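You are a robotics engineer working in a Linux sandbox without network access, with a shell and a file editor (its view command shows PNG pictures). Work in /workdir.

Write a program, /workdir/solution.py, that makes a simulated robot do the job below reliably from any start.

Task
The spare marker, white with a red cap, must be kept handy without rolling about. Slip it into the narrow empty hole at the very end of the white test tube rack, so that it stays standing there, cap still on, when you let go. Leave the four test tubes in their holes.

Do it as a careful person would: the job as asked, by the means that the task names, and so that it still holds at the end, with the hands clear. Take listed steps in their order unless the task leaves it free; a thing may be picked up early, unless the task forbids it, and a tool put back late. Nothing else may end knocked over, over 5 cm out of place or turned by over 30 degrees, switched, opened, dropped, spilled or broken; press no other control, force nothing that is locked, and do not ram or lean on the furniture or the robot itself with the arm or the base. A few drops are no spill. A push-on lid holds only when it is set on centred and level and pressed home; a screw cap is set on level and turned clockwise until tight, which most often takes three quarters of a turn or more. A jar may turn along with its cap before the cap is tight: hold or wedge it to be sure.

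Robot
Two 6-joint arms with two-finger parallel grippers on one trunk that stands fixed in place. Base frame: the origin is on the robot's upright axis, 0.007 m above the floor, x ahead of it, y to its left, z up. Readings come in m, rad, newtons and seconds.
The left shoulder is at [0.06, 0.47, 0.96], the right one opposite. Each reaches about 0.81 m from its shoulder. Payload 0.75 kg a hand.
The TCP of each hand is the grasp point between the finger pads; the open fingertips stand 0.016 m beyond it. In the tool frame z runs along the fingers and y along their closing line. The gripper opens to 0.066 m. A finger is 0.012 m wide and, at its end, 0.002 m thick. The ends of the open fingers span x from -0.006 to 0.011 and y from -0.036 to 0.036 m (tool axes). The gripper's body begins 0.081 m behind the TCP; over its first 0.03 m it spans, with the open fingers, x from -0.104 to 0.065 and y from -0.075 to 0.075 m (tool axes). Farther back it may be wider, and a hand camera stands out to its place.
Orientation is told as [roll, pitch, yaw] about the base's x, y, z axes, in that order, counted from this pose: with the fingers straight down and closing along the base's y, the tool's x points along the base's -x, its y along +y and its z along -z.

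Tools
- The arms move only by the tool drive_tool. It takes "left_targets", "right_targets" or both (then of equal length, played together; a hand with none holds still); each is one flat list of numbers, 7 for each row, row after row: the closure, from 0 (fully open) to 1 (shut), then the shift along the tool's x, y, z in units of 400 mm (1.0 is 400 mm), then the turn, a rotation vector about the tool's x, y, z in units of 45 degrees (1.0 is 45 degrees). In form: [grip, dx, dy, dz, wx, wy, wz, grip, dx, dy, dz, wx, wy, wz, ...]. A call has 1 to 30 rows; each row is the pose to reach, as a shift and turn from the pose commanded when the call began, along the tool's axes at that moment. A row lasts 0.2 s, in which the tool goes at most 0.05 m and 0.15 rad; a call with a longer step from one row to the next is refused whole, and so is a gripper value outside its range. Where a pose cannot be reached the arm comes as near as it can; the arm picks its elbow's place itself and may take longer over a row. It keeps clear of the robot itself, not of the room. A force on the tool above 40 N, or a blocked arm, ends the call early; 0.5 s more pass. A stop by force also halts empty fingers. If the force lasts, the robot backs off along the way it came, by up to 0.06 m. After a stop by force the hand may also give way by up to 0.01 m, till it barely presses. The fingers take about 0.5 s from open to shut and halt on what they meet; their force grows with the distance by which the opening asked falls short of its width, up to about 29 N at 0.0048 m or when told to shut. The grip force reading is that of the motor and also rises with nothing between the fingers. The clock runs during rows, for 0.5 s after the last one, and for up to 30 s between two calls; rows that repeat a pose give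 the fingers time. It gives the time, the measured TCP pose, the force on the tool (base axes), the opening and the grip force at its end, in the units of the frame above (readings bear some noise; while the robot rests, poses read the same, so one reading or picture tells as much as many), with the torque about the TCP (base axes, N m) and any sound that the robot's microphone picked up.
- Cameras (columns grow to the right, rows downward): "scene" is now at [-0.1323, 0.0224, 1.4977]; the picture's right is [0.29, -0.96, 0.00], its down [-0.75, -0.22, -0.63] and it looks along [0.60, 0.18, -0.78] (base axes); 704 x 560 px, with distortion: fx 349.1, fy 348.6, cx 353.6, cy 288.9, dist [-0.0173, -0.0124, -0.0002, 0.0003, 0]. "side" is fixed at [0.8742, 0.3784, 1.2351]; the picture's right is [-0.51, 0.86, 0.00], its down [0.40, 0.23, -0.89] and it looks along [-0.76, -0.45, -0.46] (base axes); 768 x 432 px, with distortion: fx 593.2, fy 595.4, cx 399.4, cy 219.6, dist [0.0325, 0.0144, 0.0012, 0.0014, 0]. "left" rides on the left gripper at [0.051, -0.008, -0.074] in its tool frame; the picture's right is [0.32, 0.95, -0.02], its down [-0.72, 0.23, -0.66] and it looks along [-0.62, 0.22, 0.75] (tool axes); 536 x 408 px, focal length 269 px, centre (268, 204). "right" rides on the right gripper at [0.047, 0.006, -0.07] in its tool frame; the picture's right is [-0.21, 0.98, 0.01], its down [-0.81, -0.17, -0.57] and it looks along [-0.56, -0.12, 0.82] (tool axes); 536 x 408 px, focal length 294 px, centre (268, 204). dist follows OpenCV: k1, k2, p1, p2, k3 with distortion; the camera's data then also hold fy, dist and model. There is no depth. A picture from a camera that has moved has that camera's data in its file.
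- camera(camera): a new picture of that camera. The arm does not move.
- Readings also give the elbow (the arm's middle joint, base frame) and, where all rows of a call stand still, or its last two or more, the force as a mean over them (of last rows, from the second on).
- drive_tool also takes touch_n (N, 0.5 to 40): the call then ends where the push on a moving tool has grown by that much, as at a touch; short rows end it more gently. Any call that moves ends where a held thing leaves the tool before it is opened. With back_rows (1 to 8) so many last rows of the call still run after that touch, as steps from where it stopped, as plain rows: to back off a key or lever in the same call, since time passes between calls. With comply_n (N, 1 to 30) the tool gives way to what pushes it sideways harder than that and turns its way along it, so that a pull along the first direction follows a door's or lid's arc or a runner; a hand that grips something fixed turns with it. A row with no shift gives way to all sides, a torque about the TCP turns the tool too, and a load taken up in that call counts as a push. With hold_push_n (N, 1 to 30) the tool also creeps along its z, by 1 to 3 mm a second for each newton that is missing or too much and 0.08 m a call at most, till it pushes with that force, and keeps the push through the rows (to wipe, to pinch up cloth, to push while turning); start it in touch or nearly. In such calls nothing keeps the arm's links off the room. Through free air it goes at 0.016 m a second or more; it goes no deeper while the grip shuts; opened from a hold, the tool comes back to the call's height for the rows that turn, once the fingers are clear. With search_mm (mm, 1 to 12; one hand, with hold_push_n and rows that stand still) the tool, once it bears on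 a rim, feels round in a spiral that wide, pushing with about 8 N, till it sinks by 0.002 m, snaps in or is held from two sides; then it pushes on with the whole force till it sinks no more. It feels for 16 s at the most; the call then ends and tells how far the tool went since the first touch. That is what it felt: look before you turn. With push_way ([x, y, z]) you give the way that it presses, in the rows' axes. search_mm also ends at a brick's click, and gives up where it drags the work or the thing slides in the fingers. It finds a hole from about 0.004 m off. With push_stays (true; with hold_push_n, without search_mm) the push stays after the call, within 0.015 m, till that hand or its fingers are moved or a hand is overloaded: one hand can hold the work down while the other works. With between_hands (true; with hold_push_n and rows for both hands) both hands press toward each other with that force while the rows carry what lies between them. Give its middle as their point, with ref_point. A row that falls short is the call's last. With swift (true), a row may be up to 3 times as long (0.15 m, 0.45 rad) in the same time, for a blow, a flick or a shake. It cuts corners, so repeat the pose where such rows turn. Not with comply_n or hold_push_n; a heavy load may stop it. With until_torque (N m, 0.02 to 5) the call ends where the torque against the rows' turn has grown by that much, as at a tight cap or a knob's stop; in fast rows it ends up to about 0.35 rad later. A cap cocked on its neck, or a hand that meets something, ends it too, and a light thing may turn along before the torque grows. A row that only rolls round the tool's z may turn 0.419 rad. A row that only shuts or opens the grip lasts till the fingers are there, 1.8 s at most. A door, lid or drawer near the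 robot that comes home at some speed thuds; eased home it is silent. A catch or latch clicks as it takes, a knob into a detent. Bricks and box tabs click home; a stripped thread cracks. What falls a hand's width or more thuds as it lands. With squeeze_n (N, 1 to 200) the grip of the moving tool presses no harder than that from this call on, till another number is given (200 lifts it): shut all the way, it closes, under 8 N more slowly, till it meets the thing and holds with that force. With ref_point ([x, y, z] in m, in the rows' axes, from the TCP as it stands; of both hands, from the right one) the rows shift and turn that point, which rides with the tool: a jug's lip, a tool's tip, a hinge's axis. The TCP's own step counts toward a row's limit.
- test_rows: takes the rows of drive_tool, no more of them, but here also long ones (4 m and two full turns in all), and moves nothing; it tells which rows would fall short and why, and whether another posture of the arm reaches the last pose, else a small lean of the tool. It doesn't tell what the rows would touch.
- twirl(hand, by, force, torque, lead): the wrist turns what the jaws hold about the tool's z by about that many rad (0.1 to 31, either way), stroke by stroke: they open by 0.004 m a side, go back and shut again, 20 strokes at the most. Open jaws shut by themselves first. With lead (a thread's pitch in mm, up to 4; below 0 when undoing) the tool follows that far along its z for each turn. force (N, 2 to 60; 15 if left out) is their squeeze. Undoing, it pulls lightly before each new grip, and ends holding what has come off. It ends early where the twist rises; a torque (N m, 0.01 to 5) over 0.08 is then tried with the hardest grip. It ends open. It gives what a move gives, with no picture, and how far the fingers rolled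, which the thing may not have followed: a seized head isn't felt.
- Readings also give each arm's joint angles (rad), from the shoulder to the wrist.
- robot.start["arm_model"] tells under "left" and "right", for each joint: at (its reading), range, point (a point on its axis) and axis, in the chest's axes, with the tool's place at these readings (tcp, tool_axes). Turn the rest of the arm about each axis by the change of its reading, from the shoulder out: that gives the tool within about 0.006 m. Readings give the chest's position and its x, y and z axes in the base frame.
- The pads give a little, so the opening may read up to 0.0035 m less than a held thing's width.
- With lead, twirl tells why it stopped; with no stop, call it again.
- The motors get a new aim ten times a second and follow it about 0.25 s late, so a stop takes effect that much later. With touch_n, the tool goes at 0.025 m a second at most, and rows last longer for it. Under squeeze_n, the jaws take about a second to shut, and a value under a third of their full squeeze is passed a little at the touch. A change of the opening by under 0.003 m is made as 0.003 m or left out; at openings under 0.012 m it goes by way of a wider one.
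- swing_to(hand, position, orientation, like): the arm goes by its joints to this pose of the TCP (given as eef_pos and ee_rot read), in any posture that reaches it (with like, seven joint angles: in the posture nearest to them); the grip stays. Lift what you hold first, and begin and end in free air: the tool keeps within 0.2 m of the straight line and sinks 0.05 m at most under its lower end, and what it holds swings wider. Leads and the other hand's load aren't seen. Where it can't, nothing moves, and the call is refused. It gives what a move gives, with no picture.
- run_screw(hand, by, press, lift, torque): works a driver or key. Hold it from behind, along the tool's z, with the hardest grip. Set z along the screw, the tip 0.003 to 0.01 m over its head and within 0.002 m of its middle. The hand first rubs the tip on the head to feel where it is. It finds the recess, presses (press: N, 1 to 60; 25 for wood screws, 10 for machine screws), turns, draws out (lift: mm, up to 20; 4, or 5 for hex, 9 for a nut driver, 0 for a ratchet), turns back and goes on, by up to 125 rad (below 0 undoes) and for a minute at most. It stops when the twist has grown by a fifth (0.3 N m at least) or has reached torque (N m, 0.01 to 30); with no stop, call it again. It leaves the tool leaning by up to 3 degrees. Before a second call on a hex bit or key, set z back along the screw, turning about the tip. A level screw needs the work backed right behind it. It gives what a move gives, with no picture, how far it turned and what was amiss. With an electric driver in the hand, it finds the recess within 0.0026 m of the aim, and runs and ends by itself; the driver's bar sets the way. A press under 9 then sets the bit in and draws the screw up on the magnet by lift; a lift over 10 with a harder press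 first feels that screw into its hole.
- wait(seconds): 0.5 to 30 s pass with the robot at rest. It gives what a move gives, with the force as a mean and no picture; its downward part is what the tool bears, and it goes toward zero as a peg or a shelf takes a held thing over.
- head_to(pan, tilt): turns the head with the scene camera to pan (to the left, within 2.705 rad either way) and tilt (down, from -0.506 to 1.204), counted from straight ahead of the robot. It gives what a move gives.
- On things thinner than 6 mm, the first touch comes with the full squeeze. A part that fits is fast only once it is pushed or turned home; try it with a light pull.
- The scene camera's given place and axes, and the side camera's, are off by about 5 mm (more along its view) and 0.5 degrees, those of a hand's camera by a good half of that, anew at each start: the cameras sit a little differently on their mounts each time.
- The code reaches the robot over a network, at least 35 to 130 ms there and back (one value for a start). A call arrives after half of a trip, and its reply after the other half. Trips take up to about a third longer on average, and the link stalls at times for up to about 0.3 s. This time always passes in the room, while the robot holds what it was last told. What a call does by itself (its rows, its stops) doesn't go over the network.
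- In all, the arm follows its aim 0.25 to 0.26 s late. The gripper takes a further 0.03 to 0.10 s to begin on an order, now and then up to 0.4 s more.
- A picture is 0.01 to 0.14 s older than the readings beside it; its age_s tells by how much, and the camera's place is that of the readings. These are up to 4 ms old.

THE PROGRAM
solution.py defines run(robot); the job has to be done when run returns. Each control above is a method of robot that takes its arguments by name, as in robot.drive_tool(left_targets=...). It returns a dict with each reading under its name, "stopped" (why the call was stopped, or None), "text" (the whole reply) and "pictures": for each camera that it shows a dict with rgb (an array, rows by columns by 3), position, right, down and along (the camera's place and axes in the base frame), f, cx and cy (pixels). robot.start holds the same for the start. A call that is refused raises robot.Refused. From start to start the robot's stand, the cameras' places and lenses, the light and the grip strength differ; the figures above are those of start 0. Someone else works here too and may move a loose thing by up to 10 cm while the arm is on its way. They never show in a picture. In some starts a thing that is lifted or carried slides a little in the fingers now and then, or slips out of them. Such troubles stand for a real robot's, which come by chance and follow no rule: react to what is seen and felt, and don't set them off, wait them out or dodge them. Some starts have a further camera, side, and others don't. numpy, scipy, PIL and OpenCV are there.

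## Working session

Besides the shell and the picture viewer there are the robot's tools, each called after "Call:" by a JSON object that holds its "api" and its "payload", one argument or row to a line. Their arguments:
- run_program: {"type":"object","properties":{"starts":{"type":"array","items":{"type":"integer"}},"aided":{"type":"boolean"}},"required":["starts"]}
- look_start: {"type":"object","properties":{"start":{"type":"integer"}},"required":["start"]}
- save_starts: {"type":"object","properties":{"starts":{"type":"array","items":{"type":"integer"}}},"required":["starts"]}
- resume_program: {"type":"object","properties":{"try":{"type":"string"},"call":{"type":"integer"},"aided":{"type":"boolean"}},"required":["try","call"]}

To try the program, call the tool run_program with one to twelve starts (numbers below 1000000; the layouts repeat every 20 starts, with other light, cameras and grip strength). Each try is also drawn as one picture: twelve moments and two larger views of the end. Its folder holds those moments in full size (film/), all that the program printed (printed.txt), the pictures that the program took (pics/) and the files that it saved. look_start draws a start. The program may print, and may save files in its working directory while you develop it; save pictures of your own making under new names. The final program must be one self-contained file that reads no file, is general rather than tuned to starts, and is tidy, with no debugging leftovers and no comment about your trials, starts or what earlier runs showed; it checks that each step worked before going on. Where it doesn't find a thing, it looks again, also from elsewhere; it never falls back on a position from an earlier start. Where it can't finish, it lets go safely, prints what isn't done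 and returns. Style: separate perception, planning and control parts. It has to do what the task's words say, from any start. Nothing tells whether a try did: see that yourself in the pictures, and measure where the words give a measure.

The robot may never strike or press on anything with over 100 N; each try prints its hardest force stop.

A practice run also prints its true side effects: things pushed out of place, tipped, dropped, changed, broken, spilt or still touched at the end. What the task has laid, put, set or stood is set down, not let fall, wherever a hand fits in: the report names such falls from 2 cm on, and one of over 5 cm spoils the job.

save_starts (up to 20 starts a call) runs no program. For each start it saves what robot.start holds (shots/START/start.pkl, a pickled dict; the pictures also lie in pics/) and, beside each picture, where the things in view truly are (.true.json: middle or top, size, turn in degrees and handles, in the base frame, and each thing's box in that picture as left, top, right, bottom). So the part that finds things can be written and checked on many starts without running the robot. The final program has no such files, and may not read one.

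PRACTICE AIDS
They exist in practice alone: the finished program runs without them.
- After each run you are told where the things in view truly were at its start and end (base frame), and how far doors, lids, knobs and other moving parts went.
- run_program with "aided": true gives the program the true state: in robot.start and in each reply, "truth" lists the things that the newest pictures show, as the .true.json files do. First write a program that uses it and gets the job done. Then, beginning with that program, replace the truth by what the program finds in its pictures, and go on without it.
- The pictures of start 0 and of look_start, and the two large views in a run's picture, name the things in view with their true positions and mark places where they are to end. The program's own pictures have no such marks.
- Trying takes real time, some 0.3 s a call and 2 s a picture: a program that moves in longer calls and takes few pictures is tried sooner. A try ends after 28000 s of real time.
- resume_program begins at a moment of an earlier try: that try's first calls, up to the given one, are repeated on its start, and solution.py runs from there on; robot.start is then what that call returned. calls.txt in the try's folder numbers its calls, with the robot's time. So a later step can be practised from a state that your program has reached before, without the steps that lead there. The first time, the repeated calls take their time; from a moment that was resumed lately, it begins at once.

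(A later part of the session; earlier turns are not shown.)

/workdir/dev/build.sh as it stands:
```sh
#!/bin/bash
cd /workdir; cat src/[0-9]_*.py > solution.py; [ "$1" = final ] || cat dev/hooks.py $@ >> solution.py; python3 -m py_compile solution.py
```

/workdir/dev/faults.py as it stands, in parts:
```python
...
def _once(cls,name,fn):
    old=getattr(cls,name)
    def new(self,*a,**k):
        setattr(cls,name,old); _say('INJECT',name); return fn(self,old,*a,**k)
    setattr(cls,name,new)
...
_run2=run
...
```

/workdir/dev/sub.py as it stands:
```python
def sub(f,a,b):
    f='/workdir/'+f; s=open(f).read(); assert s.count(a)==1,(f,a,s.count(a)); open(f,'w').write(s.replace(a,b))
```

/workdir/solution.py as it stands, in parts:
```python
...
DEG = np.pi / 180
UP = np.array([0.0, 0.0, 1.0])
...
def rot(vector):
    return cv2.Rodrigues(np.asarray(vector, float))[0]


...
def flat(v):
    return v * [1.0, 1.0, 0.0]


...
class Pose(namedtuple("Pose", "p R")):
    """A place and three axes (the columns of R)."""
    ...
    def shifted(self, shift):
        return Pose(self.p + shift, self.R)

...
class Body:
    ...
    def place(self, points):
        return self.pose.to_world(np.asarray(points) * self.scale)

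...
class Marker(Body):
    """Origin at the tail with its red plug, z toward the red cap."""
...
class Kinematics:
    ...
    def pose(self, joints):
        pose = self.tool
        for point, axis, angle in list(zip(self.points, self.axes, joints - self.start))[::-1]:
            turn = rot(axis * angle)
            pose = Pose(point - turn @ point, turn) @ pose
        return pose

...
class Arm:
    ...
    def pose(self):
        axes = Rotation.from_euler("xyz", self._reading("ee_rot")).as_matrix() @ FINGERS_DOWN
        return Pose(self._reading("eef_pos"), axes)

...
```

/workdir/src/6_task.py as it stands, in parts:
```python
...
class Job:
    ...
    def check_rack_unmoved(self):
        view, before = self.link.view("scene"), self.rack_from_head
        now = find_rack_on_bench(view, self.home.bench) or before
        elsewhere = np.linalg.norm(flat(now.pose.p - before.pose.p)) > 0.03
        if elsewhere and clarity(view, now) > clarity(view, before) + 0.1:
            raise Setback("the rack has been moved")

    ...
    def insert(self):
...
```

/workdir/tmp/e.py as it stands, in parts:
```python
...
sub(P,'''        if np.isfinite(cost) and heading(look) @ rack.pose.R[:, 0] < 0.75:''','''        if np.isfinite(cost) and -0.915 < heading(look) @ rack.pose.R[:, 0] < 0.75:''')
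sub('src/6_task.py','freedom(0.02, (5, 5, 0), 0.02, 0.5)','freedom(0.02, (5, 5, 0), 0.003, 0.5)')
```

```bash
cd /workdir && cat src/3_finders.py src/4_planning.py
```

```text
# ---------------------------------------------------------------------------
# Perception: finding the marker and the rack
# ---------------------------------------------------------------------------

CLEAR_MARKER = 0.6
CLEAR_RACK = 0.45


def red_blobs(view):
    """Centre and area of the red patches in a view, largest first."""
    count, labels, stats, _ = cv2.connectedComponentsWithStats(view.is_red.astype(np.uint8))
    blobs = []
    for label in 1 + np.argsort(-stats[1:count, cv2.CC_STAT_AREA])[:40]:
        rows, columns = np.nonzero(labels == label)
        strength = view.redness[rows, columns]
        core = strength > 0.45 * np.percentile(strength, 80)
        if len(strength) >= 3:
            blobs.append((np.array([columns[core].mean(), rows[core].mean()]), core.sum()))
    return blobs


def marker_guesses(view, bench):
    """Markers whose cap and plug would make two of the red patches, each with its cap's area."""
    plug_middle = PLUG_LENGTH / 2
    for (cap_pixel, cap_area), (plug_pixel, plug_area) in itertools.combinations(red_blobs(view), 2):
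        rays = np.array([view.ray(cap_pixel), view.ray(plug_pixel)])
        if rays[:, 2].max() > -0.2 or plug_area > 0.7 * cap_area:
            continue
        lying, standing = rays / -rays[:, 2:], rays / np.linalg.norm(flat(rays), axis=1, keepdims=True)
        for ends in (lying,) if bench is None else (standing, lying):
            cap, plug = view.pose.p + ends * (CAP_MIDDLE - plug_middle) / np.linalg.norm(ends[0] - ends[1])
            axis = unit(cap - plug)
            on_bench = np.linalg.norm(cap - view.pose.p) < 1.3 and (bench is None or abs(plug[2] - bench) < 0.06)
            if on_bench and (ends is lying or angle_between(axis, UP) < 8 * DEG):
                yield Marker(Pose(plug - axis * plug_middle, frame(axis, UP if ends is lying else -rays[0]))), cap_area
                break


def find_free_marker(view, bench=None):
    """A red cap and a red plug with white between them: lying, or also standing if the bench is known."""
    found = []
    for marker, cap_area in marker_guesses(view, bench):
        trace = Trace(view, marker)
        hull = cv2.convexHull(trace.pixels()[trace.points[:, 2] >= CAP_START].astype(np.float32))
        if not 0.3 < cap_area / max(cv2.contourArea(hull), 1) < 2:
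            continue
        reach = max(2.0, 0.2 * np.sqrt(cap_area))
        tilt = 6.0 if cap_area > 600 else 0.0
        Fit({marker: freedom(0.02, (8, tilt, 0), bloom=0.5)}).align([(view, marker)], (reach, reach, 3, 2, 2))
        barrel = sample(view.rgb, view.project(marker.place(np.outer(np.linspace(0.02, 0.08, 13), UP))))
        white = np.median(barrel.min(axis=1)) > 0.55 and np.median(np.ptp(barrel, axis=1)) < 0.25
        if white:
            found.append((clarity(view, marker), marker.slid_to(view.pose.p, bench) if marker.upright else marker))
    score, marker = max(found, key=lambda f: f[0], default=(0, None))
    return marker if score > CLEAR_MARKER else None


def find_rack_on_bench(view, bench):
    """The rack anywhere within the arms' reach; which end is empty is left open."""
    guesses = [Rack(Pose(np.array([x, y, bench + RACK_HEIGHT]), frame(UP, heading(yaw))))
               for yaw in np.arange(-180, 0, 5) * DEG
               for y in np.arange(-0.4, 0.41, 0.1) for x in np.arange(0.3, 0.61, 0.1)]
    reach = int(0.08 * view.focal[0])
    _, rack = lock_on(view, guesses, reach, freedom((0.05, 0.05, 0.01), (1, 1, 5)), tries=12)[0]
    return rack if clarity(view, rack) > CLEAR_RACK else None


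def find_rack_near(view, expected, reach=55):
    """The rack in a hand camera's view, near to where it is expected."""
    sight = expected.pose.p - view.pose.p
    axes = frame(sight, expected.pose.R[:, 0])
    guesses = [Rack(Pose(expected.pose.p + sight * farther, rot(axes @ turn * DEG) @ expected.pose.R))
               for turn in itertools.product((0, -5, 5), (0, -5, 5), np.arange(-10, 10.1, 2.5))
               for farther in (0, -0.04, 0.04, -0.08, 0.08)]
    _, rack = lock_on(view, guesses, reach, freedom(0.03, 10), tries=12)[0]
    return rack if clarity(view, rack) > CLEAR_RACK else None


def find_marker_near(view, expected, hinge, turns, slack, depths=(0.0,), behind=None):
    """The marker near to where it is expected, turned about its cap and nearer or farther."""
    cap = expected.place(UP * CAP_MIDDLE)
    guesses = []
    for turn, farther in itertools.product(turns, depths):
        swing = rot(hinge * turn * DEG)
        change = Pose(cap + farther * (cap - view.pose.p) - swing @ cap, swing)
        guesses.append(Marker(change @ expected.pose, expected.scale))
    _, marker = lock_on(view, guesses, 60, slack, tries=5)[0]
    return marker if clarity(view, marker, behind) > CLEAR_MARKER else None


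def find_marker_again(view, expected, hinge, turns=range(-20, 21)):
    """The marker in a view from a new place, where the readings leave its pose unsure."""
    slack = freedom(0.02, (4, 4, 0), bloom=0.5)
    return find_marker_near(view, expected, hinge, turns, slack, np.arange(-0.15, 0.151, 0.03))


def find_marker_in_rack(view, rack):
    """The marker cap up in one of the two empty holes, on its floor or on the shelf."""
    found = []
    for x, depth in itertools.product(HOLE_PLACES[-2:], (HOLE_DEPTH, SHELF_DEPTH)):
        marker = Marker(Pose(rack.place([x, 0, -depth]), rack.pose.R))
        fit, trace = Fit({marker: freedom((0.001, 0.001, 0.0002), (2, 2, 0), bloom=0.3)}), Trace(view, marker, rack)
        fit.solve([trace.aim_at_shift(trace.best_shift(20)[0])], 1e3)
        fit.align([(view, marker, rack)], (5, 3, 2, 2))
        if marker.stands_in(rack, x):
            found.append((clarity(view, marker, rack), marker))
    score, marker = max(found, key=lambda f: f[0], default=(0, None))
    return marker if score > CLEAR_MARKER else None


def tube_signs(view, rack):
    """For each hole, from 0 to 1, how clearly a glass rim shows above it."""
    ring = np.array([heading(a) for a in np.arange(0, 360, 15) * DEG])
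    leans = np.array(list(itertools.product(*[np.arange(-0.004, 0.0041, 0.0007)] * 2, [TUBE_RISE])))
    signs = []
    for x in HOLE_PLACES:
        inside, rim, outside = (
            sample(view.brightness, view.project(rack.place(leans[:, None] + [x, 0, 0] + ring * r)))
            for r in TUBE_RADIUS + np.array([-0.002, 0, 0.002]))
        ridge = np.maximum(np.minimum(inside, outside) - rim, rim - np.maximum(inside, outside))
        signs.append(np.clip(ridge / 0.08, 0, 1).mean(axis=1).max())
    return np.array(signs)


def point_to_empty_end(view, rack):
    """The rack with its x toward the end that holds no tubes, if that is plain."""
    signs = tube_signs(view, rack)
    contrast = signs[:2].mean() - signs[-2:].mean()
    if abs(contrast) < 0.2:
        return None
    return rack if contrast > 0 else Rack(Pose(rack.pose.p, rack.pose.R @ rot(UP * np.pi)))


# ---------------------------------------------------------------------------
# Planning
# ---------------------------------------------------------------------------

GRASP_TILTS = np.array([25, 17, 35, 0]) * DEG
FULL_OPENING = 0.066
LOOSE_OPENING = 0.038
SAFE_HEIGHT = 0.26
ABOVE_HOLE = 0.035
VIEW_PLACES = ((34 * DEG, 0.225), (38 * DEG, 0.27), (27 * DEG, 0.26), (25 * DEG, 0.32))

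Approach = namedtuple("Approach", "cost azimuth viewpoints")
Roles = namedtuple("Roles", "cost holder watcher tilt side")


class Kinematics:
    """Joint angles of one arm for a tool pose, and back."""

    def __init__(self, model, chest):
        self.start = np.array(model["at"], float)
        self.limits = np.array(model["range"], float)
        self.points = chest.to_world(model["point"])
        self.axes = unit(np.array(model["axis"]) @ chest.R.T)
        self.tool = chest @ Pose(np.array(model["tcp"]), rot(rotvec(np.array(model["tool_axes"]).T)))
        self.shoulder, elbow, wrist = self.points[[1, 3, 5]]
        self.upper_arm, self.forearm = elbow - self.shoulder, wrist - elbow
        self.wrist_in_tool = self.tool.to_local(wrist)

    def pose(self, joints):
        pose = self.tool
        for point, axis, angle in list(zip(self.points, self.axes, joints - self.start))[::-1]:
            turn = rot(axis * angle)
            pose = Pose(point - turn @ point, turn) @ pose
        return pose

    def stretch(self, pose):
        """Distance from shoulder to wrist, as a share of the most there can be."""
        reach = np.linalg.norm(pose.to_world(self.wrist_in_tool) - self.shoulder)
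        return reach / (np.linalg.norm(self.upper_arm) + np.linalg.norm(self.forearm))

    def joints(self, pose):
        """The elbow-up posture with the wrist bent the positive way."""
        a, change = self.axes, np.zeros(7)
        reach = pose.to_world(self.wrist_in_tool) - self.shoulder
        upper, fore = np.linalg.norm([self.upper_arm, self.forearm], axis=1)
        bend = np.arccos(np.clip((reach @ reach - upper ** 2 - fore ** 2) / (2 * upper * fore), -1, 1))
        start_bend = angle_about(a[3], self.upper_arm, self.forearm)
        change[0] = angle_about(a[0], self.upper_arm + self.forearm, reach)
        change[3] = np.sign(start_bend) * bend - start_bend
        change[1] = angle_about(a[1], self.upper_arm + rot(a[3] * change[3]) @ self.forearm,
                                rot(-a[0] * change[0]) @ reach)
        arm = rot(a[0] * change[0]) @ rot(a[1] * change[1]) @ rot(a[3] * change[3])
        wrist = arm.T @ pose.R @ self.tool.R.T
        change[5] = angle_between(a[4], wrist @ a[6]) - angle_about(a[5], a[4], a[6])
        change[4] = angle_about(a[4], rot(a[5] * change[5]) @ a[6], wrist @ a[6])
        roll = (rot(a[4] * change[4]) @ rot(a[5] * change[5])).T @ wrist
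        change[6] = angle_about(a[6], a[5], roll @ a[5])
        return wrap(self.start + change)

    def strain(self, *poses):
        """How awkward the worst of these poses is; infinite if it is out of reach."""
        worst = 0.0
        for pose in poses:
            q, stretch = self.joints(pose), self.stretch(pose)
            room = np.minimum(q - self.limits[:, 0], self.limits[:, 1] - q)[np.ptp(self.limits, axis=1) > 0]
            if not 0.35 < stretch < 0.98 or room.min() < 10 * DEG or q[5] < 15 * DEG:
                return np.inf
            worst = max(worst, (max(0.0, stretch - 0.8) / 0.1) ** 3 + (max(0.0, 0.6 - q[5]) / 0.3) ** 2)
        return worst

    def raised(self, pose, height):
        """The pose lifted toward a height, as far as the arm reaches with ease."""
        while pose.p[2] < height - 0.005 and self.strain(pose.shifted(UP * 0.01)) < 4.5:
            pose = pose.shifted(UP * 0.01)
        return pose

    def swing(self, start, goal):
        """Tool poses along the straight way in joint space."""
        first, last = self.joints(start), self.joints(goal)
        n = int(np.max(np.abs(last - first) / [0.05, 0.06, 1, 0.08, 0.11, 0.11, 0.11])) + 1
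        return [self.pose(first + (last - first) * k / n) for k in range(1, n)] + [goal]


def leaning_tool(direction, tilt):
    """Tool axes with the fingers tilted from straight down toward an azimuth."""
    ahead = heading(direction)
    return frame(ahead * np.sin(tilt) - UP * np.cos(tilt), -ahead - UP * np.tan(tilt))


def park_pose(arm, bench):
    shoulder = arm.kinematics.shoulder
    place = np.array([shoulder[0] + 0.24, 0.7 * shoulder[1], bench + SAFE_HEIGHT + 0.02])
    return Pose(place, leaning_tool(0.0, 0.0))


def grip(tilt):
    """The marker's pose in the tool frame: its cap between the fingertips, which lean toward the tail."""
    axis = np.array([np.cos(tilt), 0.0, -np.sin(tilt)])
    depth = 0.016 + 0.011 * np.tan(tilt) - MARKER_RADIUS / np.cos(tilt)
    return Pose(np.array([0.001, 0.0, depth]) - axis * CAP_MIDDLE, frame(axis, -UP))


def grasp_pose(marker, tilt, side=UP):
    """The tool pose that takes the marker from a side; from above, the fingertips touch the bench."""
    return Pose(marker.tail, frame(marker.axis, side)) @ grip(tilt).inverse()


def in_hand(tool, marker):
    """The marker's pose in the tool frame, its y along the fingers' closing line."""
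    axis = marker.axis @ tool.R
    return Pose(tool.to_local(marker.tail), frame(axis, np.cross([0, 1.0, 0], axis)))


def upright_pose(held, tail, direction):
    """The tool pose that stands the held marker's tail there, fingers toward an azimuth."""
    return Pose(tail, frame(UP, -heading(direction))) @ held.inverse()


def waiting_pose(held, rack, direction):
    """The tool pose that holds the marker upright a little short of the rack."""
    aside = rack.pose.R[:, 0] * 0.015 - heading(direction) * 0.035
    return upright_pose(held, rack.hole + UP * (ABOVE_HOLE + 0.005) + aside, direction)


def view_pose(arm, target, direction, elevation, distance):
    """The tool pose whose camera sees the target between the open fingertips."""
    eye = arm.camera.p
    sight = unit(np.array([0.013, 0.0, 0.016]) - eye)
    axes = leaning_tool(0.0, np.pi / 2 - elevation - np.arctan2(-sight[0], sight[2]))
    axes = rot(UP * (direction - azimuth(axes @ sight))) @ axes
    return Pose(target - axes @ (eye + sight * distance), axes)


def hand_balls(pose, opening, held=None):
    """Balls (x, y, z, radius) that cover a hand and the marker in it."""
    balls = [(0.05, 0, -0.08, 0.03), (-0.075, 0, -0.105, 0.032), (-0.04, 0, -0.12, 0.03),
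             (0, 0, -0.1, 0.035), (0, 0, -0.15, 0.04), (0, 0, -0.2, 0.045)]
    for side in (-1, 1):
        y = side * opening / 2
        balls += [(0.002, y, 0.008, 0.01), (0.002, y + side * 0.005, -0.012, 0.012),
                  (0.003, y + side * 0.011, -0.036, 0.018), (0, y + side * 0.016, -0.066, 0.024),
                  (0, side * 0.055, -0.096, 0.026)]
    if held is not None:
        balls += [(*held.to_world(UP * z), 0.01) for z in np.linspace(0.008, MARKER_LENGTH - 0.008, 8)]
    balls = np.array(balls)
    return np.c_[pose.to_world(balls[:, :3]), balls[:, 3]]


def tube_balls(rack):
    centres = [(x, 0, z) for x in HOLE_PLACES[:4] for z in np.linspace(0.005, TUBE_RISE - 0.005, 6)]
    return np.c_[rack.place(centres), np.full(len(centres), 0.012)]


def rack_balls(rack):
    centres = [(x, 0, z) for x in HOLE_PLACES for z in (-0.02, -0.055)]
    return np.vstack([tube_balls(rack), np.c_[rack.place(centres), np.full(len(centres), 0.032)]])


def gap(balls, others):
    distances = np.linalg.norm(balls[:, None, :3] - others[:, :3], axis=2)
    return np.min(distances - balls[:, 3:] - others[:, 3])


def lowest(balls):
    return np.min(balls[:, 2] - balls[:, 3])


def plan_inspections(arms, rack):
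    """Arms and poses for a look at the rack's holes and tubes, easiest first."""
    across = rack.pose.R[:, 1] * np.sign(rack.pose.R[0, 1])
    options = []
    for arm, aside in itertools.product(arms, np.arange(-60, 61, 20) * DEG):
        pose = view_pose(arm, rack.pose.p + UP * 0.04, azimuth(across) + aside, 53 * DEG, 0.235)
        options.append((arm.kinematics.strain(pose) + aside ** 2, arm, pose))
    return [(arm, pose) for cost, arm, pose in sorted(options, key=lambda o: o[0]) if np.isfinite(cost)]


def plan_searches(arms, rack):
    """Arms and poses for looks at the bench all round the rack, from above the glassware."""
    for arm, y, x in itertools.product(arms, (0.3, 0.15, 0.0), (0.35, 0.5)):
        target = np.array([x, np.copysign(y, arm.kinematics.shoulder[1]), rack.bench])
        poses = [view_pose(arm, target, azimuth(target - arm.kinematics.shoulder), e, 0.3 / np.sin(e))
                 for e in np.array([65, 55, 45]) * DEG]
        pose = min(poses, key=arm.kinematics.strain)
        if np.isfinite(arm.kinematics.strain(pose)):
            yield arm, pose


def plan_first_look(arm, marker, tilt, rack):
    """The tool pose that shows the whole lying marker, from over its cap end."""
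    def cost(pose):
        room = gap(hand_balls(pose, FULL_OPENING), rack_balls(rack))
        return max(arm.kinematics.strain(pose), 2.0) + 300 * max(0.0, 0.025 - room)

    middle = marker.place(UP * MARKER_LENGTH * 0.6)
    poses = [view_pose(arm, middle, azimuth(-marker.axis), elevation * DEG, distance)
             for elevation, distance in ((55, 0.185), (50, 0.17), (62, 0.17), (42, 0.18))]
    return min(poses + [grasp_pose(marker, tilt).shifted(UP * 0.06)], key=cost)


def grasp_cost(arm, marker, tilt, rack, side=UP):
    pose = grasp_pose(marker, tilt, side)
    room = min(gap(hand_balls(pose.shifted(side * d), LOOSE_OPENING), rack_balls(rack)) for d in (0, 0.04, 0.08))
    if room < 0:
        return np.inf
    lifted = pose.shifted(UP * (HOLE_DEPTH + ABOVE_HOLE) * marker.upright)
    return arm.kinematics.strain(pose, pose.shifted(side * 0.06), lifted) + 100 * max(0.0, 0.03 - room)


def plan_grasp(arm, marker, tilt, rack):
    """Cost, and the side from which the hand best takes the marker."""
    sides = [-heading(a) for a in np.arange(-85, 86, 10) * DEG] if marker.upright else [UP]
    return min(((grasp_cost(arm, marker, tilt, rack, side) + 0.3 * abs(side[1]), side) for side in sides),
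               key=lambda o: o[0])


def plan_carry(arm, pose, held, rack):
    """The pose moved from the bench's edge to the rack's line, where the marker can be raised over the bench."""
    for _ in range(10):
        ahead = pose.shifted([0.01, 0.0, 0.0])
        balls = hand_balls(ahead, arm.opening, held)
        if (balls[:, 0].max() > rack.hole[0] + 0.025 or gap(balls, rack_balls(rack)) < 0.04
                or arm.kinematics.strain(ahead, ahead.shifted(UP * 0.1)) > 4.5):
            break
        pose = ahead
    return pose


def plan_viewpoints(cameras, direction, hover, seated):
    """Cost and two of the camera poses: one to triangulate from, then one to watch from the side."""
    first, last = [], []
    for cost, look, pose, balls in cameras:
        apart = abs(wrap(look - direction))
        if 29 * DEG < apart < 145 * DEG and gap(balls, hover) > 0.025:
            first.append((cost, look, pose))
            if gap(balls, seated) > 0.025:
                last.append((cost + ((apart - np.pi / 2) / (25 * DEG)) ** 2, look, pose))
    pairs = [(a[0] + b[0] + (35 * DEG / (a[1] - b[1])) ** 2, (a[2], b[2]))
             for a, b in itertools.product(first, last) if 14 * DEG < abs(a[1] - b[1]) < 61 * DEG]
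    return min(pairs, key=lambda p: p[0], default=(np.inf, None))


def plan_approach(holder, watcher, held, rack):
    """From which side the hand brings the marker to the hole, and from where that is watched."""
    cameras = []
    for look, (elevation, distance) in itertools.product(np.arange(-100, 101, 5) * DEG, VIEW_PLACES):
        pose = view_pose(watcher, rack.hole, look, elevation, distance)
        cost = 0.5 * watcher.kinematics.strain(pose) + 12 * (distance - VIEW_PLACES[0][1])
        if np.isfinite(cost) and -0.915 < heading(look) @ rack.pose.R[:, 0] < 0.75:
            cameras.append((cost, look, pose, hand_balls(pose, FULL_OPENING)))
    best = Approach(np.inf, None, None)
    for direction in np.arange(-85, 86, 5) * DEG:
        hover, seated = (upright_pose(held, rack.hole + UP * h, direction) for h in (ABOVE_HOLE, -HOLE_DEPTH))
        hand = hand_balls(seated, LOOSE_OPENING)
        over_tubes = max(0.0, heading(direction) @ rack.pose.R[:, 0])
        cost = 1.5 * holder.kinematics.strain(hover, seated) + 10 * over_tubes ** 2
        if cost < best.cost and gap(hand, tube_balls(rack)) > 0.01 and lowest(hand) > rack.bench + 0.015:
            coming = [hand_balls(pose, 0.016, held) for pose in (hover, waiting_pose(held, rack, direction))]
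            more, viewpoints = plan_viewpoints(cameras, direction, np.vstack(coming), hand)
            if cost + more < best.cost:
                best = Approach(cost + more, direction, viewpoints)
    return best


def plan_roles(arms, marker, rack):
    """Which hand holds and which watches. A hand that cannot finish may still pass the marker on."""
    options = []
    for (holder, watcher), tilt in itertools.product(itertools.permutations(arms), GRASP_TILTS):
        cost, side = plan_grasp(holder, marker, tilt, rack)
        if np.isfinite(cost):
            cost += min(plan_approach(holder, watcher, grip(tilt), rack).cost, 100.0)
            cost += 8 * abs(tilt - GRASP_TILTS[0]) + 2 * holder.failures
            options.append(Roles(cost, holder, watcher, tilt, side))
    return min(options, key=lambda o: o.cost, default=None)


def plan_rest(arm, home, tilt, rack):
    """The tool pose that lays the marker down near to where it was first found."""
    options = []
    for aside in np.arange(-0.2, 0.201, 0.02):
        marker = Marker(home.pose.shifted([0.0, aside, 0.0]))
        pose = grasp_pose(marker, tilt)
        room = gap(hand_balls(pose, LOOSE_OPENING, grip(tilt)), rack_balls(rack))
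        cost = grasp_cost(arm, marker, tilt, rack) + 1000 * max(0.0, 0.03 - room)
        options.append((cost + 20 * abs(pose.p[1]) + 5 * abs(aside), pose))
    return min(options, key=lambda o: o[0])[1]


def plan_route(arm, goal, rack, held=None):
    """The lowest way to a pose that keeps well clear of the rack and the bench."""
    start, obstacles, route = arm.pose, rack_balls(rack), None
    wanted = min(0.035, *(gap(hand_balls(end, arm.opening, held), obstacles) - 0.005 for end in (start, goal)))
    for height in rack.bench + np.arange(0.13, SAFE_HEIGHT + 0.06, 0.03):
        up, over = (arm.kinematics.raised(end, height) for end in (start, goal))
        swing = arm.kinematics.swing(up, over)
        route = start.steps_to(up, 0.02, 0.1) + swing + over.steps_to(goal, 0.02, 0.1)
        balls = np.vstack([hand_balls(pose, arm.opening, held) for pose in swing])
        if gap(balls, obstacles) > wanted and lowest(balls) > rack.bench + 0.07:
            break
    return route
```

```bash
cd /workdir && cat src/5_control.py; cat dev/faults.py; cat dev/modes.py; cat dev/sub.py; cat dev/hooks.py; ls runs
```

```text
# ---------------------------------------------------------------------------
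# Control
# ---------------------------------------------------------------------------

FINGERS_DOWN = np.diag([-1.0, 1.0, -1.0])
JOINT_PLAY = np.array([0.002, 0.016, 0.0, 0.0055, 0.0, 0.001, 0.0])
JOINT_SAG = np.array([0.0, 0.008, 0.0, 0.003, 0.0, 0.004, 0.0])


class Link:
    """The robot and its newest readings."""

    def __init__(self, robot):
        self.robot, self.readings = robot, dict(robot.start)
        self.heard_pop = False

    def call(self, control, **arguments):
        try:
            reply = getattr(self.robot, control)(**arguments)
        except self.robot.Refused as refusal:
            raise Setback(f"{control} was refused: {refusal}") from refusal
        self.readings.update(reply)
        self.heard_pop |= any(line.startswith("heard") and "pop" in line for line in reply["text"].splitlines())
        return reply

    def view(self, camera):
        return View(self.call("camera", camera=camera)["pictures"][camera])


class Arm:
    """One arm. Commands are offset by the lag that friction and sag cause in each joint."""

    def __init__(self, link, name):
        self.link, self.name = link, name
        start = link.robot.start
        chest = Pose(np.array(start["chest position"]), np.array(start["chest axes"], float).T)
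        self.kinematics = Kinematics(start["arm_model"][name], chest)
        self.camera = self.pose.inverse() @ View(start["pictures"][name]).pose
        self.command = self.pose
        self.closure = 0.0
        self.sag = JOINT_SAG.copy()
        self.failures = 0

    def _reading(self, key):
        return np.array(self.link.readings[f"{self.name}_{key}"], float)

    @property
    def pose(self):
        axes = Rotation.from_euler("xyz", self._reading("ee_rot")).as_matrix() @ FINGERS_DOWN
        return Pose(self._reading("eef_pos"), axes)

    @property
    def opening(self):
        return float(self._reading("gripper_width"))

    @property
    def holds_marker(self):
        return self.closure == 1.0 and 0.009 < self.opening < 0.021

    def view(self):
        return self.link.view(self.name)

    def _lag(self):
        return wrap(self.kinematics.joints(self.pose) - self.kinematics.joints(self.command))

    def _drive(self, commands):
        steps = [step for a, b in zip([self.command] + commands, commands) for step in a.steps_to(b, 0.045, 0.14)]
        for first in range(0, len(steps), 30):
            chunk, rows = steps[first:first + 30], []
            for step in chunk:
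                change = self.command.inverse() @ step
                rows += [self.closure, *(change.p / 0.4), *(rotvec(change.R) / (45 * DEG))]
            reply = self.link.call("drive_tool", **{f"{self.name}_targets": [float(v) for v in rows]})
            fell_short = "approached as far" in reply["text"] or np.linalg.norm(self.pose.p - chunk[-1].p) > 0.04
            if reply["stopped"] or fell_short:
                self.command = self.pose
                raise Setback(reply["stopped"] or f"the {self.name} arm fell short of its goal")
            self.command = chunk[-1]

    def follow(self, path):
        """Take the measured pose along a list of poses."""
        before = last = self.kinematics.joints(self.pose)
        lag, commands = self._lag(), []
        for pose in path:
            joints = self.kinematics.joints(pose)
            move = wrap(joints - last)
            way = np.sign(move) * (np.abs(move) > 0.0025) * (JOINT_PLAY > 0)
            edge = self.sag - way * JOINT_PLAY
            lag = np.where(way * (lag - edge) > 0, edge, lag)
            plain, offset = self.kinematics.pose(joints), self.kinematics.pose(joints - lag)
            commands.append(Pose(pose.p + offset.p - plain.p, offset.R @ plain.R.T @ pose.R))
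            last = np.where(way != 0, joints, last)
        self._drive(commands)
        moved = wrap(self.kinematics.joints(self.pose) - before)
        if len(path) > 3:
            sliding = (np.abs(move) > 0.006) & (np.abs(moved) > 0.03)
            self.sag += 0.5 * sliding * (self._lag() + np.sign(move) * JOINT_PLAY - self.sag)

    def move(self, goal, step=0.02):
        self.follow(self.pose.steps_to(goal, step, 0.08))

    def nudge(self, goal, point, rise=None):
        """One fine step of a point of the tool toward its goal; small errors are only partly undone."""
        pose = self.pose
        error = goal.to_world(point) - pose.to_world(point)
        spin = rotvec(goal.R @ pose.R.T)
        shift = flat(error) * np.interp(np.linalg.norm(flat(error)), (0.0015, 0.006), (0.55, 1.0))
        shift[2] = error[2] if rise is None else rise
        axes = rot(spin * np.interp(np.linalg.norm(spin), (DEG, 3 * DEG), (0.4, 1.0))) @ pose.R
        self.move(Pose(pose.to_world(point) + shift - axes @ point, axes), step=0.008)

    def lower(self, goal, point, step=0.003):
        """Lower a point of the tool to its goal in steps. True if it came to rest on something."""
        shortfall = 0.0
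        for _ in range(60):
            height = self.pose.to_world(point)[2]
            left = height - goal.to_world(point)[2]
            if left < 0.001:
                return False
            drop = min(step, max(left, 0.003))
            self.nudge(goal, point, -drop)
            missed = drop - (height - self.pose.to_world(point)[2])
            if missed > 0.6 * drop and missed + shortfall > 0.004:
                self._drive([self.command.shifted(UP * 0.6 * (missed + shortfall))])
                return True
            shortfall = missed
        raise Setback(f"the {self.name} hand does not come down")

    def set_opening(self, width):
        self.closure = float(np.clip(1 - width / FULL_OPENING, 0, 1))
        self._drive([self.command] * 3)



# fault injection, chosen by the order of tries in the run
def _mode(robot):
    T={t['name']:t for t in robot.start['truth']}
    h=T['sixth rack hole']['top']
    return MODES[min(MODES,key=lambda k:np.hypot(*(np.array(HOLES[k])-h[:2])))]
HOLES={0:(.491,.123),1:(.48,.139),2:(.428,.097),3:(.483,.113),4:(.485,.152),5:(.477,-.014),6:(.422,.025),7:(.446,.122),8:(.466,.019),9:(.422,.123),10:(.419,.055),11:(.436,.13),12:(.43,.084),13:(.438,.141),14:(.503,.072),15:(.433,.051),16:(.403,.149),17:(.432,.13),18:(.431,.167),19:(.432,.135)}
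def _once(cls,name,fn):
    old=getattr(cls,name)
    def new(self,*a,**k):
        setattr(cls,name,old); _say('INJECT',name); return fn(self,old,*a,**k)
    setattr(cls,name,new)
def _drop(arm): arm.set_opening(0.03); arm.set_opening(0.0)
_run2=run
def run(robot):
    mode=_mode(robot); print('mode',mode)
    if mode in('left','right'):
        def f(j,old,m):
            [a for a in j.arms if a.name!=mode][0].failures=5; return old(j,m)
        _once(Job,'pick',f)
    if mode=='putdown':
        def f(j,old,w,d,depth):
            old(j,w,d,depth); raise Setback('injected')
        _once(Job,'thread',f)
    if mode=='fifth':
        def f(j,old,w,d,depth):
            for h in(0.02,0.01,0.008,0.008): j.holder.nudge(upright_pose(w.held,w.rack.place([HOLE_PLACES[-2],0,h]),d),w.held.p)
            j.holder.lower(upright_pose(w.held,w.rack.place([HOLE_PLACES[-2],0,-.075]),d),w.held.p)
            j.holder.set_opening(0.04); j.holder.move(j.holder.pose.shifted(UP*.06)); j.holder.set_opening(0); raise Setback('injected')
        _once(Job,'thread',f)
    if mode=='drop_wait':
        def f(w,old): _drop(w.holder); return old(w)
        _once(Watch,'acquire',f)
    if mode=='drop_stage':
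        def f(j,old): _drop(j.holder); raise Setback('injected')
        _once(Job,'check_rack_unmoved',f)
    if mode=='drop_hover':
        def f(j,old,w,d,depth): _drop(j.holder); raise Setback('injected')
        _once(Job,'thread',f)
    if mode[0]=='lay':
        def f(j,old):
            m=Marker(Pose(np.array([mode[1],mode[2],j.home.tail[2]])+heading(mode[3]*DEG)*.067,frame(-heading(mode[3]*DEG),UP)))
            g=grasp_pose(m,j.tilt); j.go(j.holder,g.shifted(UP*.04)); j.holder.lower(g.shifted(-UP*.04),np.zeros(3)); j.holder.set_opening(.04); raise Setback('injected')
        _once(Job,'insert',f)
    if mode[0]=='pivot':
        def f(j,old):
            a=j.holder; P=a.pose; c=P.to_world([0.005,0,0.016]); R=rot(-P.R[:,1]*mode[1]*DEG)
            g=Pose(c-R@c,R)@P; a.move(g.shifted(UP*.01)); a.lower(g.shifted(-UP*.01),np.zeros(3)); return old(j)
        _once(Job,'shut',f)
    if mode[0]=='depth':
        def f(j,old,w,d,depth):
            w.track(); m=w.marker; s=unit(m.tail-w.eye); w.held=in_hand(j.holder.pose,Marker(m.pose.shifted(s*mode[1]))); w.scale*=1+mode[1]/np.linalg.norm(m.tail-w.eye); return old(j,w,d,depth)
        _once(Job,'thread',f)
    _run2(robot)
MODES={k:'left' for k in range(20)}
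def sub(f,a,b):
    f='/workdir/'+f; s=open(f).read(); assert s.count(a)==1,(f,a,s.count(a)); open(f,'w').write(s.replace(a,b))


import pickle, traceback
np.set_printoptions(precision=1, suppress=True, linewidth=200)
_H=[]; _LOG=[]; _OUT=[]
def _say(*a): _OUT.append(f'[{len(_LOG)-1}] '+' '.join(str(x) for x in a))
class _Rec:
    def __init__(s,r): s.r=r; s.start=r.start; s.Refused=r.Refused; _LOG.clear(); _OUT.clear(); _LOG.append(('start',{},r.start))
    def __getattr__(s,n):
        def f(**kw):
            o=getattr(s.r,n)(**kw); _LOG.append((n,kw,o))
            if o.get('stopped'): _say('STOPPED',o['stopped'])
            for a in('left','right'):
                if a+'_targets' in kw and kw[a+'_targets'][0]==1.0 and o.get('truth'):
                    T=_truth(); P=Pose(np.array(o[a+'_eef_pos']),Rotation.from_euler("xyz",o[a+'_ee_rot']).as_matrix()@FINGERS_DOWN)
                    c=P.to_local(T['marker cap'])*1e3; m=P.to_local(T['marker'])*1e3; x=np.r_[c,m]
                    if not _H or np.abs(x-_H[-1]).max()>2.5 or o[a+'_finger_force']<20:
                        _H.append(x); _say('  inhand cap',c,'ang',round(np.arctan2(m[2]-c[2],c[0]-m[0])/DEG),'d',round(np.linalg.norm(c-m),1),'f',o[a+'_finger_force'],'t',o['time_s'])
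            return o
        return f
def _truth():
    T={}
    for e in _LOG:
        for t in e[2].get('truth') or []:
            c=t.get('centre',t.get('top'))
            if c is None or (t['name'] in('marker','marker cap') and c[0]>0.58 and c[1]<-0.1): continue
            T[t['name']]=np.array(c)
    return T
def _after(cls,name,fn):
    old=getattr(cls,name)
    def new(self,*a,**k):
        r=old(self,*a,**k); fn(self,r,*a); return r
    setattr(cls,name,new)
def _w(name):
    def f(w,r,*a):
        m=w.marker; R=w.rack.pose.R; e=(m.tail-w.rack.hole)@R*1e3; T=_truth(); s=''
        if T:
            ax=unit(T['marker cap']-T['marker']); t=(T['marker']-T['sixth rack hole']-UP*0.071)
            s=f'ERR {(m.tail+m.axis*0.0625-w.rack.hole-t)@R*1e3} {((m.axis-ax)@R/DEG)[:2]}'
        v=r if isinstance(r,View) else a[0][-1]
        _say(name,e,(m.axis@R/DEG)[:2],f'sc {w.scale:.3f} cl {clarity(v,w.rack,m):.2f} {clarity(v,m,w.rack):.2f}',s)
    return f
for _n in('acquire','triangulate','track'): _after(Watch,_n,_w(_n))
_after(Job,'close_in',lambda j,r,*a:_say('holder',j.holder.name,round(j.tilt/DEG),'cl %.2f'%clarity(View(_LOG[-1][2]['pictures'][j.holder.name]),r)))
_after(Watch,'rests_at',lambda j,r,*a:_say('JAM',a))
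_fs=find_marker_in_rack
def find_marker_in_rack(v,r):
    m=_fs(v,r); _say('inspect cl %.2f'%clarity(v,r),tube_signs(v,r),*((r.localise(m.tail)*1e3,'%.2f'%clarity(v,m,r)) if m else ())); return m
_after(Arm,'lower',lambda s,r,g,p,*a:_say('lower',r,(s.pose.to_world(p)-g.to_world(p))*1e3,s._reading('wrist_force')))
def _chk(j,r):
    v=View(_LOG[-1][2]['pictures']['scene']); b=j.rack_from_head; _say('rackcheck %.2f vis %.2f'%(clarity(v,b),Trace(v,b).in_sight().mean()),_N[-1] and ((_N[-1].pose.p-b.pose.p)*1e3,'%.2f'%clarity(v,_N[-1])))
_N=[]; _fr=find_rack_on_bench
def find_rack_on_bench(*a): _N.append(_fr(*a)); return _N[-1]
_after(Job,'check_rack_unmoved',_chk)
_si=Setback.__init__
def _sinit(s,*a): _si(s,*a); _say('SETBACK',*a)
Setback.__init__=_sinit
_run=run
def run(robot):
    try: _run(_Rec(robot))
    finally:
        pickle.dump(_LOG,open('log.pkl','wb')); open('dbg.txt','w').write('\n'.join(_OUT)+'\n')
002_start0
003_start1
005_start2
005_start3
005_start4
006_start0
006_start1
006_start2
007_start0
007_start2
007_start3
007_start4
007_start5
007_start6
007_start7
007_start8
008_start1
009_start0
009_start11
009_start13
009_start18
009_start4
009_start9
010_start110
010_start112
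010_start114
010_start115
010_start116
010_start117
010_start119
010_start18
011_start202
011_start206
011_start208
011_start210
011_start213
011_start215
012_start200
012_start201
012_start202
012_start204
012_start207
012_start208
012_start209
012_start212
012_start213
012_start214
013_start200
013_start201
013_start203
013_start204
013_start218
013_start304
013_start313
013_start319
014_start400
014_start401
014_start402
014_start403
014_start404
014_start405
014_start406
014_start407
014_start408
014_start409
014_start410
014_start418
```

```bash
cd /workdir && python3 - <<'E'
import sys; sys.path.insert(0,'dev')
from sub import sub
sub('src/6_task.py',"elsewhere = np.linalg.norm(flat(now.pose.p - before.pose.p)) > 0.03","elsewhere = 0.03 < np.linalg.norm(flat(now.pose.p - before.pose.p)) < 0.15")
E
dev/build.sh final; python3 - <<'E'
import ast,re,collections
s=open('/workdir/solution.py').read()
t=ast.parse(s)
names=collections.Counter(re.findall(r'[A-Za-z_][A-Za-z_0-9]*',s))
for n in ast.walk(t):
    if isinstance(n,(ast.FunctionDef,ast.ClassDef)) and names[n.name]<2 and not n.name.startswith('__'): print('unused def',n.name)
    if isinstance(n,ast.Name) and isinstance(n.ctx,ast.Store) and names[n.id]<2: print('unused name',n.id)
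    if isinstance(n,ast.Attribute) and isinstance(n.ctx,ast.Store) and names[n.attr]<2: print('unused attr',n.attr)
print(max(len(l) for l in s.splitlines()), len(s.splitlines()))
print([l for l in s.splitlines() if re.search(r'truth|pickle|open\(|start \d|trial|debug',l)])
E
python3 -m pyflakes solution.py 2>&1 | head; grep -n "#" solution.py | grep -v -- "-----"
```

```text
unused def run
119 1393
[]
python3.13: No module named pyflakes
16:# Geometry and the shapes of the things (metres, radians)
119:# Perception: edge models fitted to pictures
478:# Perception: finding the marker and the rack
611:# Planning
913:# Control
1046:# The job
```

```bash
cd /workdir && python3 - <<'E'
s=open('dev/faults.py').read()
add='''    if mode[0]=='mshift':
        def f(j,old,m):
            R=rot(UP*mode[3]*DEG); c=m.place(UP*.067)
            return old(j,Marker(Pose(c-R@c+[mode[1],mode[2],0],R)@m.pose))
        _once(Job,'pick',f)
    if mode[0]=='mshift2':
        def f(j,old,m,*a): return old(j,Marker(m.pose.shifted([mode[1],mode[2],0])),*a)
        _once(Job,'close_in',f)
    if mode[0] in('rshift','rshift2'):
        def f(j,old,*a):
            for r in(j.rack,j.rack_from_head): r.pose=r.pose.shifted([mode[1],mode[2],0])
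            return old(j,*a)
        _once(Job,'pick' if mode[0]=='rshift' else 'insert',f)
    _run2(robot)
'''
assert s.count('    _run2(robot)\n')==1
open('dev/faults.py','w').write(s.replace('    _run2(robot)\n',add))
open('dev/modes.py','w').write('''
MODES={k:'none' for k in range(20)}
MODES.update({0:('mshift',0.0,-0.10,25),2:('mshift',-0.03,0.08,-30),5:('mshift2',0.0,0.04),6:('rshift',0.0,0.07),8:('rshift2',0.02,-0.015),14:('mshift2',-0.01,-0.02)})
''')
E
dev/build.sh dev/modes.py dev/faults.py; tail -5 solution.py
```

```text
        def f(j,old,*a):
            for r in(j.rack,j.rack_from_head): r.pose=r.pose.shifted([mode[1],mode[2],0])
            return old(j,*a)
        _once(Job,'pick' if mode[0]=='rshift' else 'insert',f)
    _run2(robot)
```

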